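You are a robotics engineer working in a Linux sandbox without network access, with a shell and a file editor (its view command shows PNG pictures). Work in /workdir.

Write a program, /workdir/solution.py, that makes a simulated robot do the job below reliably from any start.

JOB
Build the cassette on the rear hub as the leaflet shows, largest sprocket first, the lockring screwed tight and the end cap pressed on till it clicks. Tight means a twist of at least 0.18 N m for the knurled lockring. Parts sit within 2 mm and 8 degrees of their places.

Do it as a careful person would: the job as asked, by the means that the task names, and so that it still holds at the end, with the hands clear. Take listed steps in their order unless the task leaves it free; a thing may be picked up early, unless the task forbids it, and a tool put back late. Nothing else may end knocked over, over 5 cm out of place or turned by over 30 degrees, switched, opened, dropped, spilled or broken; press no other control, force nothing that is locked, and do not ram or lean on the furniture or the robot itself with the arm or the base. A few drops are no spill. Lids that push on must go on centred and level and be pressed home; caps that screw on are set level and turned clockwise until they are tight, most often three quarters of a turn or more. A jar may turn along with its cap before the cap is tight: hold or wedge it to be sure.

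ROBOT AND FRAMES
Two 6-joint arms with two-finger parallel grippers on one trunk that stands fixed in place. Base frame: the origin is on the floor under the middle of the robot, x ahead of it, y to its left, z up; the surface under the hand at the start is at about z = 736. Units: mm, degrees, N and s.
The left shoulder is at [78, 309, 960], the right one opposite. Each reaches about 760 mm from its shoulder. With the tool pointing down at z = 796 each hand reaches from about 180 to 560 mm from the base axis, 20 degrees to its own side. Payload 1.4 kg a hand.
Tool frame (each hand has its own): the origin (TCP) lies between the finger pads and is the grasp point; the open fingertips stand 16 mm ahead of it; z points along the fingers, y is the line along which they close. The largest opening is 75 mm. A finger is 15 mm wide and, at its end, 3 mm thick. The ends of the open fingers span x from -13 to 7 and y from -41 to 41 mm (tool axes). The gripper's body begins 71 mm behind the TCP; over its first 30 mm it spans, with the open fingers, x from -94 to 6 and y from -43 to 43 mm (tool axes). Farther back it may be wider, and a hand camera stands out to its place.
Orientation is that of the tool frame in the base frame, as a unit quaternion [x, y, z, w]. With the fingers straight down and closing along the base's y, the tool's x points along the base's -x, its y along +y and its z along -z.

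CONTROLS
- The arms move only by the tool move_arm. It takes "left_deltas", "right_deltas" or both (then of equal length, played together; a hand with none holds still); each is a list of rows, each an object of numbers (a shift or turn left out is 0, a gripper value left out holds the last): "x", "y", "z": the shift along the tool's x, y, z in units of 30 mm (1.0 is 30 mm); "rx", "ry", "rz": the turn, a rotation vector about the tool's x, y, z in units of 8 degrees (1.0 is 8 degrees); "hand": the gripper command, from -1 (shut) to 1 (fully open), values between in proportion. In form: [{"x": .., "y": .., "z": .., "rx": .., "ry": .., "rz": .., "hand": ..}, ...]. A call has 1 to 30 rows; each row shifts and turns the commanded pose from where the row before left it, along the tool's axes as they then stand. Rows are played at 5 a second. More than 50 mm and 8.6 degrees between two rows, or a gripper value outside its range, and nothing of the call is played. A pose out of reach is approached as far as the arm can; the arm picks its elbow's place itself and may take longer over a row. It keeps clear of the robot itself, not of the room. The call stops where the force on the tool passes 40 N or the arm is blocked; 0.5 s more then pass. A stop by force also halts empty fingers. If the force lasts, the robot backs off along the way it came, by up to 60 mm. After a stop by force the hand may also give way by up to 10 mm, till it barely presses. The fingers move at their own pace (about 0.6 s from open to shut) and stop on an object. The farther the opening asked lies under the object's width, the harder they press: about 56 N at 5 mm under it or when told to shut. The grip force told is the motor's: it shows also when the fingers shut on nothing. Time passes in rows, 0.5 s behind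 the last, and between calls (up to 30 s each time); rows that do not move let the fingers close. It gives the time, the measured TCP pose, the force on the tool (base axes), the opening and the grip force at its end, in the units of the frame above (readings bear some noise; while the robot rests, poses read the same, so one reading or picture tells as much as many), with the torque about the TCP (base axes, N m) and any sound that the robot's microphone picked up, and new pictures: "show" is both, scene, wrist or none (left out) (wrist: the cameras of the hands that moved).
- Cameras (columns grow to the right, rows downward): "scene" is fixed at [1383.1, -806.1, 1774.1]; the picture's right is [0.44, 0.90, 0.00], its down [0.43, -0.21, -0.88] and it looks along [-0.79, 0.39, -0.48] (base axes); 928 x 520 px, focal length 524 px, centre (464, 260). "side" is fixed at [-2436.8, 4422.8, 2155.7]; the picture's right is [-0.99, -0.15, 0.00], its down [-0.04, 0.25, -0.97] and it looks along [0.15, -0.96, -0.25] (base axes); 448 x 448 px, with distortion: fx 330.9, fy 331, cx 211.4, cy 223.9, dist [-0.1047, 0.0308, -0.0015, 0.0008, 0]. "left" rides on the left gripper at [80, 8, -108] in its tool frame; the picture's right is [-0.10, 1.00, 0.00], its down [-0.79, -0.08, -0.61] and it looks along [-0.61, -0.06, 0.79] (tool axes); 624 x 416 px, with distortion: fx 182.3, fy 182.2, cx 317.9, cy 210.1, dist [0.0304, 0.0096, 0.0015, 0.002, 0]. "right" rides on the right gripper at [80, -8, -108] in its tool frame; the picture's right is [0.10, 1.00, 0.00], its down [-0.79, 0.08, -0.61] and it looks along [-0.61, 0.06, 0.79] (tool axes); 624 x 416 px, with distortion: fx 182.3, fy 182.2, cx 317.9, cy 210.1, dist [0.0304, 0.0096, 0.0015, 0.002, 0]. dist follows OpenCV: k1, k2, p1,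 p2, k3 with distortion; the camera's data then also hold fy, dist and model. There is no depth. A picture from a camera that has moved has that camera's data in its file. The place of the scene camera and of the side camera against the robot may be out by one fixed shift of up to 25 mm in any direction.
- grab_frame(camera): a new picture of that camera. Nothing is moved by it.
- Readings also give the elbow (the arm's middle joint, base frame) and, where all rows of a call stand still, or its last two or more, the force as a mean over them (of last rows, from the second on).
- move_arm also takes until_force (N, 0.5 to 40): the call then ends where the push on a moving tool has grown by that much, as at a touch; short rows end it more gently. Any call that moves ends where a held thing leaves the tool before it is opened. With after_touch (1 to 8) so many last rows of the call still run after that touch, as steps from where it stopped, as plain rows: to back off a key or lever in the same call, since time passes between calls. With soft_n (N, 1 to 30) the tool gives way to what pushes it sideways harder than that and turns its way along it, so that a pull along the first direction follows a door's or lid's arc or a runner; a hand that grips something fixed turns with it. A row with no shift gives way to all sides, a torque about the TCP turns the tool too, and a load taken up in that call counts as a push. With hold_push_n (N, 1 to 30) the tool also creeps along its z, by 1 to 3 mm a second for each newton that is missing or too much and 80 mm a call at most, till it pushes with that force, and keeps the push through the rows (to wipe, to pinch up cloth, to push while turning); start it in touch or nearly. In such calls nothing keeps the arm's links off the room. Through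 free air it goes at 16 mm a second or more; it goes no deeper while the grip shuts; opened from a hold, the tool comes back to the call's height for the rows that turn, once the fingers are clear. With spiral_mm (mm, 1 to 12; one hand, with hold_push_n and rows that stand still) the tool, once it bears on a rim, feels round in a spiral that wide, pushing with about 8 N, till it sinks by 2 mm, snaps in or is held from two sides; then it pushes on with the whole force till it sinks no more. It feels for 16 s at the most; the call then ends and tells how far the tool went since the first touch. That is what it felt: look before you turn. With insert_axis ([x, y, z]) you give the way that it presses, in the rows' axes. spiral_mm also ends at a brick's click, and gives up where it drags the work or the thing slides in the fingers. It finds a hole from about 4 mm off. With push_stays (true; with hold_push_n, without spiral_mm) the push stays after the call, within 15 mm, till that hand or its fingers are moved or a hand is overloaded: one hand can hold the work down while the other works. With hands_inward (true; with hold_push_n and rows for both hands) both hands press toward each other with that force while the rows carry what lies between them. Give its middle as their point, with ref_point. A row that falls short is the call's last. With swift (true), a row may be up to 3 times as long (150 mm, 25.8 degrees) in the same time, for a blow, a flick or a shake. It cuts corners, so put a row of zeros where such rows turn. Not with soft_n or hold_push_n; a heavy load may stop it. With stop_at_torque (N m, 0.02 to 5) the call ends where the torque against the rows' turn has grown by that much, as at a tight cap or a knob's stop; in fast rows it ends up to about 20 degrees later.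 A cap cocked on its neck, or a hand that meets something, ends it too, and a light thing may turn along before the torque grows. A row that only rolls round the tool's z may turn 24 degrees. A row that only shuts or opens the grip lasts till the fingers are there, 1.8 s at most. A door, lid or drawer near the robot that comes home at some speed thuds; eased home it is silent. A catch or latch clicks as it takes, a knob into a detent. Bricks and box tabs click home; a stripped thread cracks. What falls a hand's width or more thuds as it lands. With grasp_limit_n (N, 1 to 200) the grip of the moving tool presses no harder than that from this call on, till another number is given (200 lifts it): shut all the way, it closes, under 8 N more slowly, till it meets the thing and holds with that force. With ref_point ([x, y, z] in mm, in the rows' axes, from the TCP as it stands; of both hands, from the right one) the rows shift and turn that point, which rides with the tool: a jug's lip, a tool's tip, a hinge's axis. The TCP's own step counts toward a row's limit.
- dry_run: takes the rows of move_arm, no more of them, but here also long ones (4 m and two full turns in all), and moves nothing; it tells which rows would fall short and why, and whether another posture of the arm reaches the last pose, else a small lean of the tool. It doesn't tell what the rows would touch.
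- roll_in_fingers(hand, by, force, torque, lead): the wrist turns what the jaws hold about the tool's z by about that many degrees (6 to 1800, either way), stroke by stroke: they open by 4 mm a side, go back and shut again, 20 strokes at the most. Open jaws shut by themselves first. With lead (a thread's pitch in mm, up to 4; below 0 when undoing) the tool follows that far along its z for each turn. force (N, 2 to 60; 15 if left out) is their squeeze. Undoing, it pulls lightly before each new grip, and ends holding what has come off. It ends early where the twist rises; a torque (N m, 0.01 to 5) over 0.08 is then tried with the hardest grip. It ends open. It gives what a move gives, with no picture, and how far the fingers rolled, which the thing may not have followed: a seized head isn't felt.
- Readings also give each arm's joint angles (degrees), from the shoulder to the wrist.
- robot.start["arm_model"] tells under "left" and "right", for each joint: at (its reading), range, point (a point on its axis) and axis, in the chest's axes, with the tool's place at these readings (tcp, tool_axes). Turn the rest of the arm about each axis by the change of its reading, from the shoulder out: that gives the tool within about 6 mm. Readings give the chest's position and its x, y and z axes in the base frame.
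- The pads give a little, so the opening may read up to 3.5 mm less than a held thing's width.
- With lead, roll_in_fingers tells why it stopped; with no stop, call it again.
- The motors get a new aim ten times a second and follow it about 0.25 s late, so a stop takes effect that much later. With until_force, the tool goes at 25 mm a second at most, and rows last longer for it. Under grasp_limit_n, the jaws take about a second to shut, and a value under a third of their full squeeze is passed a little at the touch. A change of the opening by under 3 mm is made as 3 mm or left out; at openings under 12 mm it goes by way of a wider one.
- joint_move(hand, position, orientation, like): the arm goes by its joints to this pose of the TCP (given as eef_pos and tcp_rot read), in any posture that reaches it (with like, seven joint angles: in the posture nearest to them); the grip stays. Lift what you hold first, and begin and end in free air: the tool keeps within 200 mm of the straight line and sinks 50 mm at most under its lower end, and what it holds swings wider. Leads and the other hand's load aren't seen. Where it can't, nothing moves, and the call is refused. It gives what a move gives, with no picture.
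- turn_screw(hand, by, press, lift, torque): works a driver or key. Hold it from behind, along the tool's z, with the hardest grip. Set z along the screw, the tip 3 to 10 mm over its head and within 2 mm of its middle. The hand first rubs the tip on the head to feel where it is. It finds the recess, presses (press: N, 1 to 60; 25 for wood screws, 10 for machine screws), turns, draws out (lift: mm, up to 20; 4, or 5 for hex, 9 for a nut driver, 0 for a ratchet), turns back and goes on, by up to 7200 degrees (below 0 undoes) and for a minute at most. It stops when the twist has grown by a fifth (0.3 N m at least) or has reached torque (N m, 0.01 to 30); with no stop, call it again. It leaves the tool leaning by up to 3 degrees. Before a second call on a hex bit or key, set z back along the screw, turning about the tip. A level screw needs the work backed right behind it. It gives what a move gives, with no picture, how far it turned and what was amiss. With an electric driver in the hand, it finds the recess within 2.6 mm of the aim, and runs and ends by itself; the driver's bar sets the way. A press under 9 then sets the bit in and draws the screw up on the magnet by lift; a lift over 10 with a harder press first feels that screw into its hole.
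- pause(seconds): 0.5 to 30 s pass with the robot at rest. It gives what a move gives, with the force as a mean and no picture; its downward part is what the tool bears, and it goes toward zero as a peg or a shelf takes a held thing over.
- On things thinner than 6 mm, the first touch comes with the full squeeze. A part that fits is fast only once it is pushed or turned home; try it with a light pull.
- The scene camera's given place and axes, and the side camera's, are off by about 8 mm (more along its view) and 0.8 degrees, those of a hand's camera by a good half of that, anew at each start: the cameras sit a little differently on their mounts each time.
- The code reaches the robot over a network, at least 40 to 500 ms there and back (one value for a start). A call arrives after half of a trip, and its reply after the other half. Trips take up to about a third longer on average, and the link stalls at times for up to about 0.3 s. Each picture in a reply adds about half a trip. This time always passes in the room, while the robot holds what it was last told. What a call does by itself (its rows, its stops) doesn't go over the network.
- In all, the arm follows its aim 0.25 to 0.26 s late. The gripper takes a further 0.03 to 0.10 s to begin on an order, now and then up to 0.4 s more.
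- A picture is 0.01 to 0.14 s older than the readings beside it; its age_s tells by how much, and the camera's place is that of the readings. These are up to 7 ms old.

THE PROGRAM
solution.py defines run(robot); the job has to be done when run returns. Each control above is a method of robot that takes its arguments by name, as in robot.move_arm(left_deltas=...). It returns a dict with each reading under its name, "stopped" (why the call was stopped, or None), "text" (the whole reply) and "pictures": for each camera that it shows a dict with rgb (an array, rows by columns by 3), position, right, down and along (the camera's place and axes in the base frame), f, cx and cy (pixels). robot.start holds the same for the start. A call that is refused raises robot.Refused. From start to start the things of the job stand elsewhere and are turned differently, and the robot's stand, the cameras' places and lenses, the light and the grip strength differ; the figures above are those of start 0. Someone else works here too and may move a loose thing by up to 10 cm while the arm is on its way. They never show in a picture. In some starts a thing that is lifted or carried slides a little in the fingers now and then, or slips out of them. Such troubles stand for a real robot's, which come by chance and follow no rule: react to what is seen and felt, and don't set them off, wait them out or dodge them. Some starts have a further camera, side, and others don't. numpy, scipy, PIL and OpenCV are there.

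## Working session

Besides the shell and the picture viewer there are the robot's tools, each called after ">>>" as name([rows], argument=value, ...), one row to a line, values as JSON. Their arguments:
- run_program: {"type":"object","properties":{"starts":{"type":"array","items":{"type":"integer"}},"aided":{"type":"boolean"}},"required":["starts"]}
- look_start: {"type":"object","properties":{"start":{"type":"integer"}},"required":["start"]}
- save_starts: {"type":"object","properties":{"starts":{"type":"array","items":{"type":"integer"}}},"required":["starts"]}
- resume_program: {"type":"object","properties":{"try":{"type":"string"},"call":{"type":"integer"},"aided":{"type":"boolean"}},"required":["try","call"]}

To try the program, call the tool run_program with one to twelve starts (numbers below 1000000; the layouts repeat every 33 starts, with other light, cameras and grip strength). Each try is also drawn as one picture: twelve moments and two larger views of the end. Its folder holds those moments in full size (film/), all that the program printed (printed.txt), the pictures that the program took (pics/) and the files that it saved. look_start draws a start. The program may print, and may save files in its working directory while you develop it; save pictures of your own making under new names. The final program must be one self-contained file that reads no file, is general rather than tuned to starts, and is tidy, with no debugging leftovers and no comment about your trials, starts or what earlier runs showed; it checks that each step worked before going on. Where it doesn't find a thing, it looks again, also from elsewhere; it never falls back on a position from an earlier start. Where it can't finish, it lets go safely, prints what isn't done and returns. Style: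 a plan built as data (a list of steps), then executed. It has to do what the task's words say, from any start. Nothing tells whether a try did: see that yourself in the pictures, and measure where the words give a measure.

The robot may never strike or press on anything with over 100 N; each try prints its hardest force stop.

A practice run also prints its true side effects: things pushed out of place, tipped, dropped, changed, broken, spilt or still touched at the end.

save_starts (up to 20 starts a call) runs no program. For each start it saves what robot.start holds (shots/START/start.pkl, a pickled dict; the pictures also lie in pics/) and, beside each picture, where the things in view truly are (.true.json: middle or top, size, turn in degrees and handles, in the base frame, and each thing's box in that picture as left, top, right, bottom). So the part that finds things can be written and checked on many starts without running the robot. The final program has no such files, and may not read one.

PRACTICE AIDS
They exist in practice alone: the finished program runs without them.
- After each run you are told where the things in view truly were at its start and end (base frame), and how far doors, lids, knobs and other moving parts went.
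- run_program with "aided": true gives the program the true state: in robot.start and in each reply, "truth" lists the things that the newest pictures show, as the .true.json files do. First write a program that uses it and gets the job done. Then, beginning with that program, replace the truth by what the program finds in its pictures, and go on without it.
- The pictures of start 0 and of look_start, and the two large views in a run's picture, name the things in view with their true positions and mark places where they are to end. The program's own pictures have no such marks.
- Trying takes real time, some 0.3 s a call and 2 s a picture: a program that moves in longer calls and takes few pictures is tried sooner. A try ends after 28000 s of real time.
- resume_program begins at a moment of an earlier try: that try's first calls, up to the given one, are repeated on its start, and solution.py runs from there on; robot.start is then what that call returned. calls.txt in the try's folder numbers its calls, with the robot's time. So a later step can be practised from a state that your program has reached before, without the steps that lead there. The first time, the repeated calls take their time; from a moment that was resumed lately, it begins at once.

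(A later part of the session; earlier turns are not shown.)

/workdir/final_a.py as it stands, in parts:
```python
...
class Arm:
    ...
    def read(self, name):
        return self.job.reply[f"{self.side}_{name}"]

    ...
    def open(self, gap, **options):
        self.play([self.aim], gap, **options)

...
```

>>> run_program(starts=[331,348,349,350,352,357,361], aided=true)

```text
start 331: the program ran to its end; ended at 894 s after 896 calls; force stops 0; side effects: none; picture: runs/046_start331/film.png
truly, at the start (base frame, mm): thick spacer middle [464.0, -163.0, 770.0], turned -96.0 degrees; seventeen tooth sprocket middle [612.0, 310.0, 769.0], turned -65.0 degrees; thin spacer middle [377.0, -74.0, 769.0], turned -96.0 degrees; sixteen tooth sprocket middle [421.0, 328.0, 769.0], turned -88.0 degrees; thin spacer middle [370.0, -154.0, 769.0], turned -96.0 degrees; fifteen tooth sprocket middle [508.0, 230.0, 769.0], turned -111.0 degrees; thin spacer middle [362.0, -234.0, 769.0], turned -96.0 degrees; fourteen tooth sprocket middle [404.0, 149.0, 769.0], turned -134.0 degrees; thin spacer middle [456.0, -243.0, 769.0], turned -96.0 degrees; thirteen tooth sprocket middle [595.0, 131.0, 769.0], turned -157.0 degrees; thin spacer middle [551.0, -252.0, 769.0], turned -96.0 degrees; twelve tooth sprocket middle [517.0, 319.0, 769.0], turned -180.0 degrees; eleven tooth sprocket middle [412.0, 239.0, 769.0], turned 157.0 degrees; knurled lockring middle [472.0, -83.0, 770.0], turned -6.0 degrees; axle end cap middle [566.0, -92.0, 771.0], turned -6.0 degrees; freehub stand middle [493.0, 30.0, 837.0], turned -96.0 degrees
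truly, at the end (base frame, mm): seventeen tooth sprocket middle [493.0, 30.0, 869.0], turned -96.0 degrees; sixteen tooth sprocket middle [493.0, 30.0, 874.0], turned -95.0 degrees; thin spacer middle [493.0, 30.0, 896.0], turned -85.0 degrees; fifteen tooth sprocket middle [493.0, 30.0, 879.0], turned -156.0 degrees; fourteen tooth sprocket middle [493.0, 30.0, 884.0], turned -156.0 degrees; thin spacer middle [493.0, 30.0, 891.0], turned -64.0 degrees; thirteen tooth sprocket middle [493.0, 30.0, 889.0], turned -156.0 degrees; twelve tooth sprocket middle [493.0, 30.0, 894.0], turned 143.0 degrees; eleven tooth sprocket middle [493.0, 30.0, 899.0], turned 142.0 degrees; knurled lockring middle [493.0, 30.0, 901.0], turned -34.0 degrees; axle end cap middle [566.0, -93.0, 771.0], turned -6.0 degrees; freehub stand middle [493.0, 30.0, 837.0], turned -96.0 degrees; cassette kit board middle [483.0, 31.0, 768.0], turned -96.0 degrees; folded blue t-shirt middle [621.0, -452.0, 796.0], turned -95.0 degrees; folded blue t-shirt middle [623.0, -451.0, 775.0], turned -94.0 degrees; folded blue t-shirt middle [625.0, -459.0, 754.0], turned -97.0 degrees
The cassette is built, the lockring is tight and the end cap has clicked on.

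start 348: the program ran to its end; ended at 867 s after 900 calls; force stops 0; side effects: none; picture: runs/046_start348/film.png
truly, at the start (base frame, mm): thick spacer middle [409.0, -158.0, 766.0], turned -96.0 degrees; seventeen tooth sprocket middle [561.0, 314.0, 765.0], turned -65.0 degrees; thin spacer middle [323.0, -69.0, 766.0], turned -96.0 degrees; sixteen tooth sprocket middle [370.0, 334.0, 765.0], turned -88.0 degrees; thin spacer middle [315.0, -148.0, 766.0], turned -96.0 degrees; fifteen tooth sprocket middle [456.0, 234.0, 765.0], turned -111.0 degrees; thin spacer middle [306.0, -228.0, 766.0], turned -96.0 degrees; fourteen tooth sprocket middle [351.0, 155.0, 765.0], turned -134.0 degrees; thin spacer middle [401.0, -238.0, 766.0], turned -96.0 degrees; thirteen tooth sprocket middle [542.0, 135.0, 765.0], turned -157.0 degrees; thin spacer middle [495.0, -247.0, 766.0], turned -96.0 degrees; twelve tooth sprocket middle [465.0, 324.0, 765.0], turned -180.0 degrees; thin spacer middle [504.0, -168.0, 766.0], turned -96.0 degrees; eleven tooth sprocket middle [361.0, 244.0, 765.0], turned 157.0 degrees; knurled lockring middle [417.0, -78.0, 767.0], turned -6.0 degrees; axle end cap middle [512.0, -88.0, 767.0], turned -6.0 degrees
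truly, at the end (base frame, mm): seventeen tooth sprocket middle [439.0, 35.0, 865.0], turned -96.0 degrees; sixteen tooth sprocket middle [439.0, 34.0, 870.0], turned -156.0 degrees; thin spacer middle [439.0, 34.0, 893.0], turned -90.0 degrees; fifteen tooth sprocket middle [439.0, 35.0, 875.0], turned -156.0 degrees; fourteen tooth sprocket middle [439.0, 35.0, 880.0], turned -156.0 degrees; thin spacer middle [439.0, 35.0, 888.0], turned -69.0 degrees; thirteen tooth sprocket middle [439.0, 35.0, 885.0], turned -157.0 degrees; twelve tooth sprocket middle [439.0, 35.0, 890.0], turned 142.0 degrees; eleven tooth sprocket middle [439.0, 35.0, 895.0], turned 142.0 degrees; knurled lockring middle [439.0, 35.0, 898.0], turned -37.0 degrees; axle end cap middle [512.0, -88.0, 767.0], turned -6.0 degrees; freehub stand middle [439.0, 35.0, 833.0], turned -96.0 degrees; cassette kit board middle [429.0, 36.0, 764.0], turned -96.0 degrees; folded blue t-shirt middle [564.0, -448.0, 792.0], turned -96.0 degrees; folded blue t-shirt middle [565.0, -448.0, 771.0], turned -95.0 degrees; folded blue t-shirt middle [568.0, -455.0, 750.0], turned -97.0 degrees
The cassette is built, the lockring is tight and the end cap has clicked on.

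start 349: the program ran to its end; ended at 881 s after 894 calls; force stops 0; side effects: none; picture: runs/046_start349/film.png
truly, at the start (base frame, mm): thick spacer middle [470.0, -166.0, 766.0], turned -87.0 degrees; seventeen tooth sprocket middle [549.0, 324.0, 764.0], turned -56.0 degrees; thin spacer middle [371.0, -90.0, 765.0], turned -87.0 degrees; sixteen tooth sprocket middle [357.0, 315.0, 764.0], turned -79.0 degrees; thin spacer middle [375.0, -170.0, 765.0], turned -87.0 degrees; fifteen tooth sprocket middle [457.0, 229.0, 764.0], turned -102.0 degrees; thin spacer middle [378.0, -250.0, 765.0], turned -87.0 degrees; fourteen tooth sprocket middle [365.0, 135.0, 764.0], turned -125.0 degrees; thin spacer middle [473.0, -246.0, 765.0], turned -87.0 degrees; thirteen tooth sprocket middle [557.0, 144.0, 764.0], turned -148.0 degrees; thin spacer middle [568.0, -241.0, 765.0], turned -87.0 degrees; twelve tooth sprocket middle [453.0, 319.0, 764.0], turned -171.0 degrees; thin spacer middle [564.0, -161.0, 765.0], turned -87.0 degrees; eleven tooth sprocket middle [361.0, 225.0, 764.0], turned 166.0 degrees; knurled lockring middle [466.0, -86.0, 766.0], turned 3.0 degrees; axle end cap middle [561.0, -81.0, 766.0], turned 3.0 degrees
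truly, at the end (base frame, mm): seventeen tooth sprocket middle [470.0, 29.0, 865.0], turned -87.0 degrees; sixteen tooth sprocket middle [471.0, 29.0, 870.0], turned -87.0 degrees; thin spacer middle [471.0, 29.0, 892.0], turned -74.0 degrees; fifteen tooth sprocket middle [471.0, 29.0, 875.0], turned -147.0 degrees; fourteen tooth sprocket middle [471.0, 29.0, 880.0], turned -147.0 degrees; thin spacer middle [471.0, 29.0, 887.0], turned -54.0 degrees; thirteen tooth sprocket middle [471.0, 29.0, 885.0], turned -147.0 degrees; twelve tooth sprocket middle [471.0, 29.0, 890.0], turned 151.0 degrees; eleven tooth sprocket middle [471.0, 29.0, 894.0], turned 150.0 degrees; knurled lockring middle [471.0, 29.0, 897.0], turned -28.0 degrees; axle end cap middle [561.0, -82.0, 766.0], turned 3.0 degrees; freehub stand middle [471.0, 29.0, 833.0], turned -87.0 degrees; cassette kit board middle [461.0, 29.0, 763.0], turned -87.0 degrees; folded blue t-shirt middle [666.0, -429.0, 791.0], turned -87.0 degrees; folded blue t-shirt middle [668.0, -428.0, 770.0], turned -86.0 degrees; blue t-shirt middle [629.0, 535.0, 771.0], its own corners (two of the hem, then the upper outer ends) [[552.0, 525.0, 741.0], [624.0, 538.0, 741.0], [685.0, 437.0, 741.0], [572.0, 608.0, 741.0]], the middle of its top edge [715.0, 516.0, 745.0], 20% lying open
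The cassette is built, the lockring is tight and the end cap has clicked on.

start 350: the program ran to its end; ended at 692 s after 706 calls; force stops 0; side effects: none; picture: runs/046_start350/film.png
truly, at the start (base frame, mm): thick spacer middle [468.0, -167.0, 772.0], turned -86.0 degrees; seventeen tooth sprocket middle [533.0, 324.0, 770.0], turned -55.0 degrees; thin spacer middle [367.0, -94.0, 771.0], turned -86.0 degrees; sixteen tooth sprocket middle [341.0, 310.0, 770.0], turned -78.0 degrees; thin spacer middle [373.0, -174.0, 771.0], turned -86.0 degrees; fifteen tooth sprocket middle [444.0, 228.0, 770.0], turned -101.0 degrees; thin spacer middle [379.0, -254.0, 771.0], turned -86.0 degrees; fourteen tooth sprocket middle [355.0, 131.0, 770.0], turned -124.0 degrees; thin spacer middle [474.0, -247.0, 771.0], turned -86.0 degrees; thirteen tooth sprocket middle [546.0, 145.0, 770.0], turned -147.0 degrees; thin spacer middle [568.0, -239.0, 771.0], turned -86.0 degrees; twelve tooth sprocket middle [437.0, 317.0, 770.0], turned -170.0 degrees; thin spacer middle [562.0, -160.0, 771.0], turned -86.0 degrees; eleven tooth sprocket middle [348.0, 220.0, 770.0], turned 167.0 degrees; knurled lockring middle [462.0, -87.0, 772.0], turned 4.0 degrees; axle end cap middle [556.0, -80.0, 772.0], turned 4.0 degrees
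truly, at the end (base frame, mm): seventeen tooth sprocket middle [463.0, 28.0, 871.0], turned -86.0 degrees; sixteen tooth sprocket middle [463.0, 28.0, 876.0], turned -86.0 degrees; thin spacer middle [463.0, 28.0, 897.0], turned -72.0 degrees; fifteen tooth sprocket middle [463.0, 29.0, 880.0], turned -146.0 degrees; fourteen tooth sprocket middle [463.0, 28.0, 885.0], turned -146.0 degrees; thin spacer middle [463.0, 28.0, 892.0], turned -52.0 degrees; thirteen tooth sprocket middle [463.0, 28.0, 890.0], turned -146.0 degrees; twelve tooth sprocket middle [463.0, 28.0, 895.0], turned 153.0 degrees; eleven tooth sprocket middle [463.0, 28.0, 900.0], turned 152.0 degrees; knurled lockring middle [463.0, 28.0, 903.0], turned -12.0 degrees; axle end cap middle [556.0, -80.0, 772.0], turned 4.0 degrees; freehub stand middle [463.0, 28.0, 839.0], turned -86.0 degrees; cassette kit board middle [453.0, 28.0, 769.0], turned -86.0 degrees; folded blue t-shirt middle [672.0, -425.0, 797.0], turned -86.0 degrees; folded blue t-shirt middle [673.0, -424.0, 776.0], turned -84.0 degrees; cassette leaflet middle [752.0, 176.0, 878.0], turned -85.0 degrees
The cassette is built, the lockring is tight and the end cap has clicked on.

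start 352: the program ran to its end; ended at 1030 s after 910 calls; force stops 0; side effects: none; picture: runs/046_start352/film.png
truly, at the start (base frame, mm): thick spacer middle [447.0, -144.0, 764.0], turned -84.0 degrees; seventeen tooth sprocket middle [499.0, 349.0, 762.0], turned -53.0 degrees; thin spacer middle [344.0, -74.0, 763.0], turned -84.0 degrees; sixteen tooth sprocket middle [308.0, 330.0, 762.0], turned -76.0 degrees; thin spacer middle [352.0, -153.0, 763.0], turned -84.0 degrees; fifteen tooth sprocket middle [413.0, 250.0, 762.0], turned -99.0 degrees; thin spacer middle [360.0, -233.0, 763.0], turned -84.0 degrees; fourteen tooth sprocket middle [327.0, 151.0, 762.0], turned -122.0 degrees; thin spacer middle [455.0, -223.0, 763.0], turned -84.0 degrees; thirteen tooth sprocket middle [518.0, 170.0, 762.0], turned -145.0 degrees; thin spacer middle [550.0, -214.0, 763.0], turned -84.0 degrees; twelve tooth sprocket middle [404.0, 340.0, 762.0], turned -168.0 degrees; thin spacer middle [541.0, -134.0, 763.0], turned -84.0 degrees; eleven tooth sprocket middle [318.0, 240.0, 762.0], turned 169.0 degrees; knurled lockring middle [439.0, -64.0, 764.0], turned 6.0 degrees; axle end cap middle [533.0, -54.0, 764.0], turned 6.0 degrees
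truly, at the end (base frame, mm): seventeen tooth sprocket middle [437.0, 51.0, 863.0], turned -84.0 degrees; sixteen tooth sprocket middle [437.0, 51.0, 868.0], turned -144.0 degrees; thin spacer middle [438.0, 51.0, 890.0], turned -70.0 degrees; fifteen tooth sprocket middle [437.0, 52.0, 873.0], turned -144.0 degrees; fourteen tooth sprocket middle [438.0, 52.0, 878.0], turned -144.0 degrees; thin spacer middle [438.0, 51.0, 885.0], turned -59.0 degrees; thirteen tooth sprocket middle [437.0, 51.0, 883.0], turned -145.0 degrees; twelve tooth sprocket middle [437.0, 51.0, 888.0], turned 154.0 degrees; eleven tooth sprocket middle [437.0, 51.0, 892.0], turned 153.0 degrees; knurled lockring middle [437.0, 51.0, 895.0], turned -25.0 degrees; axle end cap middle [533.0, -54.0, 764.0], turned 6.0 degrees; freehub stand middle [437.0, 51.0, 831.0], turned -84.0 degrees; cassette kit board middle [427.0, 50.0, 761.0], turned -84.0 degrees; folded blue t-shirt middle [658.0, -396.0, 789.0], turned -84.0 degrees; folded blue t-shirt middle [659.0, -395.0, 768.0], turned -83.0 degrees; cassette leaflet middle [702.0, 41.0, 870.0], turned -87.0 degrees
The cassette is built, the lockring is tight and the end cap has clicked on.

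start 357: the program ran to its end; ended at 989 s after 912 calls; force stops 0; side effects: none; picture: runs/046_start357/film.png
truly, at the start (base frame, mm): thick spacer middle [394.0, -148.0, 764.0], turned -87.0 degrees; seventeen tooth sprocket middle [472.0, 341.0, 763.0], turned -56.0 degrees; thin spacer middle [295.0, -73.0, 764.0], turned -87.0 degrees; sixteen tooth sprocket middle [280.0, 332.0, 763.0], turned -79.0 degrees; thin spacer middle [299.0, -153.0, 764.0], turned -87.0 degrees; fifteen tooth sprocket middle [381.0, 247.0, 763.0], turned -102.0 degrees; thin spacer middle [303.0, -233.0, 764.0], turned -87.0 degrees; fourteen tooth sprocket middle [289.0, 152.0, 763.0], turned -125.0 degrees; thin spacer middle [398.0, -228.0, 764.0], turned -87.0 degrees; thirteen tooth sprocket middle [481.0, 162.0, 763.0], turned -148.0 degrees; thin spacer middle [493.0, -223.0, 764.0], turned -87.0 degrees; twelve tooth sprocket middle [376.0, 336.0, 763.0], turned -171.0 degrees; thin spacer middle [489.0, -143.0, 764.0], turned -87.0 degrees; eleven tooth sprocket middle [285.0, 242.0, 763.0], turned 166.0 degrees; knurled lockring middle [390.0, -68.0, 765.0], turned 3.0 degrees; axle end cap middle [485.0, -64.0, 765.0], turned 3.0 degrees
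truly, at the end (base frame, mm): seventeen tooth sprocket middle [395.0, 47.0, 864.0], turned -87.0 degrees; sixteen tooth sprocket middle [394.0, 47.0, 869.0], turned -147.0 degrees; thin spacer middle [395.0, 47.0, 891.0], turned -76.0 degrees; fifteen tooth sprocket middle [395.0, 47.0, 873.0], turned -147.0 degrees; fourteen tooth sprocket middle [394.0, 47.0, 878.0], turned -88.0 degrees; thin spacer middle [395.0, 47.0, 886.0], turned -55.0 degrees; thirteen tooth sprocket middle [395.0, 47.0, 883.0], turned -148.0 degrees; twelve tooth sprocket middle [395.0, 47.0, 888.0], turned 151.0 degrees; eleven tooth sprocket middle [395.0, 47.0, 893.0], turned 150.0 degrees; knurled lockring middle [395.0, 47.0, 896.0], turned -28.0 degrees; axle end cap middle [485.0, -64.0, 765.0], turned 3.0 degrees; freehub stand middle [395.0, 47.0, 832.0], turned -87.0 degrees; cassette kit board middle [385.0, 46.0, 762.0], turned -87.0 degrees; folded blue t-shirt middle [592.0, -411.0, 790.0], turned -87.0 degrees; folded blue t-shirt middle [593.0, -410.0, 769.0], turned -86.0 degrees; blue t-shirt middle [552.0, 553.0, 770.0], its own corners (two of the hem, then the upper outer ends) [[475.0, 543.0, 740.0], [546.0, 556.0, 740.0], [608.0, 455.0, 739.0], [494.0, 626.0, 739.0]], the middle of its top edge [638.0, 534.0, 743.0], 20% lying open
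The cassette is built, the lockring is tight and the end cap has clicked on.

start 361: the program ran to its end; ended at 953 s after 900 calls; force stops 0; side effects: none; picture: runs/046_start361/film.png
truly, at the start (base frame, mm): thick spacer middle [453.0, -141.0, 770.0], turned -94.0 degrees; seventeen tooth sprocket middle [587.0, 336.0, 769.0], turned -63.0 degrees; thin spacer middle [363.0, -55.0, 769.0], turned -94.0 degrees; sixteen tooth sprocket middle [396.0, 349.0, 769.0], turned -86.0 degrees; thin spacer middle [358.0, -135.0, 769.0], turned -94.0 degrees; fifteen tooth sprocket middle [486.0, 253.0, 769.0], turned -109.0 degrees; thin spacer middle [353.0, -214.0, 769.0], turned -94.0 degrees; fourteen tooth sprocket middle [384.0, 169.0, 769.0], turned -132.0 degrees; thin spacer middle [447.0, -221.0, 769.0], turned -94.0 degrees; thirteen tooth sprocket middle [575.0, 156.0, 769.0], turned -155.0 degrees; thin spacer middle [542.0, -227.0, 769.0], turned -94.0 degrees; twelve tooth sprocket middle [492.0, 342.0, 769.0], turned -178.0 degrees; thin spacer middle [548.0, -147.0, 769.0], turned -94.0 degrees; eleven tooth sprocket middle [390.0, 259.0, 769.0], turned 159.0 degrees; knurled lockring middle [458.0, -61.0, 770.0], turned -4.0 degrees; axle end cap middle [553.0, -68.0, 771.0], turned -4.0 degrees
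truly, at the end (base frame, mm): thick spacer middle [476.0, 52.0, 866.0], turned -80.0 degrees; seventeen tooth sprocket middle [476.0, 52.0, 869.0], turned -94.0 degrees; sixteen tooth sprocket middle [476.0, 53.0, 874.0], turned -154.0 degrees; thin spacer middle [476.0, 53.0, 896.0], turned -81.0 degrees; fifteen tooth sprocket middle [476.0, 52.0, 879.0], turned -154.0 degrees; thin spacer middle [476.0, 52.0, 877.0], turned -69.0 degrees; fourteen tooth sprocket middle [476.0, 53.0, 884.0], turned -154.0 degrees; thin spacer middle [476.0, 53.0, 892.0], turned -71.0 degrees; thirteen tooth sprocket middle [476.0, 53.0, 889.0], turned -153.0 degrees; thin spacer middle [476.0, 52.0, 882.0], turned -60.0 degrees; twelve tooth sprocket middle [476.0, 53.0, 894.0], turned 145.0 degrees; thin spacer middle [476.0, 52.0, 887.0], turned -70.0 degrees; eleven tooth sprocket middle [476.0, 53.0, 899.0], turned 144.0 degrees; knurled lockring middle [476.0, 53.0, 901.0], turned -32.0 degrees; axle end cap middle [553.0, -68.0, 771.0], turned -4.0 degrees; freehub stand middle [476.0, 53.0, 837.0], turned -94.0 degrees
The cassette is built, the lockring is tight and the end cap has clicked on.
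```

```bash
cd /workdir; cp final_a.py solution.py; for d in runs/046_*; do echo "# $d"; grep -E '^R|^!!' $d/log.txt | cut -c1-130; done
```

```text
# runs/046_start331
R A 7 oooaaaaaaaaaaaaaaaaaaaaaa 2 000011000110013234456778
R B 37 aaaaaaaaaaaaaa 2 1112223455689
R back 2 aaaaaaaaaaaa 34
R C 34 aaaaaaaaaaaaaaaaaaaaaaaa 3 11112222223343455657788
R D 31 aaaooooooooaaaaaaaaaaaaaaaaaaaaa 2 0000000000100010011212132656679
# runs/046_start348
R A 1 nwwwwwwwwwwwwwwwwwwwwwwww 59 000000001101230334575778
R B 34 wwwwwwwwwwwwww 59 1022233457679
R back 59 wwwwwwwwwwww 31
R C 31 wwwwwwwwwwwwwwwwwwwwwwwwww 58 1010021222232444465668788
R D 27 nnnnnnnnnnwwwwwwwwwwwwwwwwwwwwww 59 0000000000000000000112233557688
# runs/046_start349
R A 1 uuuuuuuuttttttttttssssr 59 0000000000111232446679
R B 34 uttttttttsssrr 58 0002324447779
R back 58 rrsssttttttt 29
R C 29 tttttttttttttttssssssrrr 0 00121323233345445767789
R D 21 eeeeeeeeuuuuuuuttttttttttsssrr 59 00000000000000010021123456788
# runs/046_start350
R A 59 qqqqqqqqqqqqqaaaaa 14 00000011001034499
# runs/046_start352
R A 1 eeeeeeeeddddddddddcccbb 1 0000001001112134445789
R B 30 dddddddccccb 1 11124466789
R back 1 bcccdddddddd 33
R C 33 ddddddddddddddddcccccccbb 2 000021132333544554667778
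R D 30 eeeoooooooooeeeeeeddddddddddccccbcccb 59 000000000000001001012111334567644688
# runs/046_start357
R A 2 kkkkkkkkkkkkkkkkkkkkkkk 1 0000000001112133445688
R B 30 kkkkkkkkkkkk 1 01333445688
R back 1 kkkkkkkkkkkk 33
R C 33 kkkkkkkkkkkkkkkkkkkkkkk 4 0001122223333445555588
R D 33 kkllyyyyyyyykkkkkkkkkkkkkkkkkkkkkkkkk 59 000000000000000000000012334456756789
# runs/046_start361
R A 50 aaaaaaaaaaaaaaaaaaa 0 100121112253456689
R B 30 aaaaaaaaaaaa 2 12333456788
R back 2 aaaaaaaaaaaa 33
R C 33 aaaaaaaaaaaaaaaaaaaaaaaa 3 01211113222445455687788
R D 31 aaaqqqqqqqqaaaaaaaaaaaaaaaaaaaaa 2 0001000000000000111112234245779
```

```bash
cd /workdir && cmp solution.py final_a.py && echo same && wc solution.py && python -c "import ast;ast.parse(open('solution.py').read());print('ok')" && grep -n -i -E "open\(|truth|imwrite|\.save\(|pickle|debug|trial|start [0-9]" solution.py | head
```

```text
same
 1469  8800 72357 solution.py
ok
665:    Its readings are off the truth.  Each picture refines a belief of where the board
791:    def open(self, gap, **options):
854:        self.arm.open(self.width - self.play - 10, grasp_limit_n=GENTLE if self.shallow else 200)
1190:            arm.open(gap)
1299:        grasp.arm.open(grasp.width + 10)
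1374:            grasp.arm.open(grasp.width + 10)
1417:                arm.open(arm.gap + 12)
```

```bash
cd /workdir && cmp solution.py final_a.py && echo same && sed -n 1,60p solution.py && tail -n 70 solution.py
```

```text
same
"""Build the cassette on the rear hub, as the leaflet shows.

Everything is planned in the board frame: its origin lies on the hub's axis on
top of the parts board, x points away from the robot and z up (mm, degrees).
The hand cameras tell where the hands and the parts truly are, by fitting edge
models to their pictures.  While one hand works at the hub, the other watches.
"""
import itertools
import re
from collections import namedtuple

import cv2
import numpy as np
from scipy import ndimage
from scipy.optimize import least_squares
from scipy.spatial.transform import Rotation

Step = namedtuple("Step", "action part")

PLAN = [
    Step("stack", "thick spacer"),
    Step("stack", "sprocket 17"),
    Step("stack", "thin spacer 1"),
    Step("stack", "sprocket 16"),
    Step("stack", "thin spacer 2"),
    Step("stack", "sprocket 15"),
    Step("stack", "thin spacer 3"),
    Step("stack", "sprocket 14"),
    Step("stack", "thin spacer 4"),
    Step("stack", "sprocket 13"),
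    Step("stack", "thin spacer 5"),
    Step("stack", "sprocket 12"),
    Step("stack", "thin spacer 6"),
    Step("stack", "sprocket 11"),
    Step("screw_on", "lockring"),
    Step("press_on", "end cap"),
]


class Failed(Exception):
    """Something did not work; the step may be tried again."""


class OutOfReach(Failed):
    """A part lies so that the fingers cannot get round it."""


# ------------------------------------------------------------------ geometry

UP = np.array([0.0, 0.0, 1.0])


def turn(vector):
    return Rotation.from_rotvec(np.radians(np.asarray(vector, float))).as_matrix()


def unit(v):
    return v / (np.linalg.norm(v, axis=-1, keepdims=True) + 1e-12)


        if self.height_on_hub(part, CAP_SEAT) > CAP_SEAT + 2 or not clicked:
            raise Failed("the end cap did not click home")
        self.built.append(part)

    # ---- carrying out the plan

    def withdraw(self):
        """Put down what is held, and take both hands clear of the work."""
        grasp = self.carried
        if grasp:
            grasp.part.pose = grasp.arm.hand @ grasp.grip
            if grasp.holds and not (grasp.part.near(HUB, 3) and grasp.height < self.top + 5):
                self.put_back(grasp)
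            else:
                self.let_go(grasp, 5)
        for arm in sorted(self.arms, key=lambda arm: np.hypot(*arm.hand.p[:2])):
            if arm.read("grip_force") > 5:
                arm.open(arm.gap + 12)
            if arm.hand.p[2] < 60:
                arm.move(arm.hand.raised(45))
            self.travel(arm, self.rest(arm))

    def take_stock(self, part):
        """Find out afresh how things stand."""
        if all(arm.covariance is not None for arm in self.arms):
            self.withdraw()
        for arm in self.arms:
            try:
                self.look(arm, self.built + [part])
            except Failed:
                self.survey(arm)
        self.find_hub()

    def attempt(self, step, again):
        part = self.parts[step.part]
        if again or step is PLAN[0]:
            self.take_stock(part)
        if again:
            self.locate(part)
        try:
            getattr(self, step.action)(part)
        except OutOfReach:
            if again and not part.near(HUB, 15):
                self.draw_out(part)
            raise

    def do(self, step):
        for count in range(TRIES):
            try:
                return self.attempt(step, again=count > 0)
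            except (Failed, self.robot.Refused) as trouble:
                print(f"{step.part}, attempt {count + 1}: {trouble}")
        raise Failed(f"the {step.part} could not be fitted")


def run(robot):
    job = Job(robot)
    try:
        for step in PLAN:
            job.do(step)
    except Failed as trouble:
        missing = [step.part for step in PLAN if job.parts[step.part] not in job.built]
        print(f"Stopped: {trouble}.  Not done: {', '.join(missing)}.")
    else:
        print("The cassette is built, the lockring is tight and the end cap has clicked on.")
    for _ in range(TRIES):
        try:
            return job.withdraw()
        except (Failed, robot.Refused) as trouble:
            print(f"Clearing the hands: {trouble}")
```

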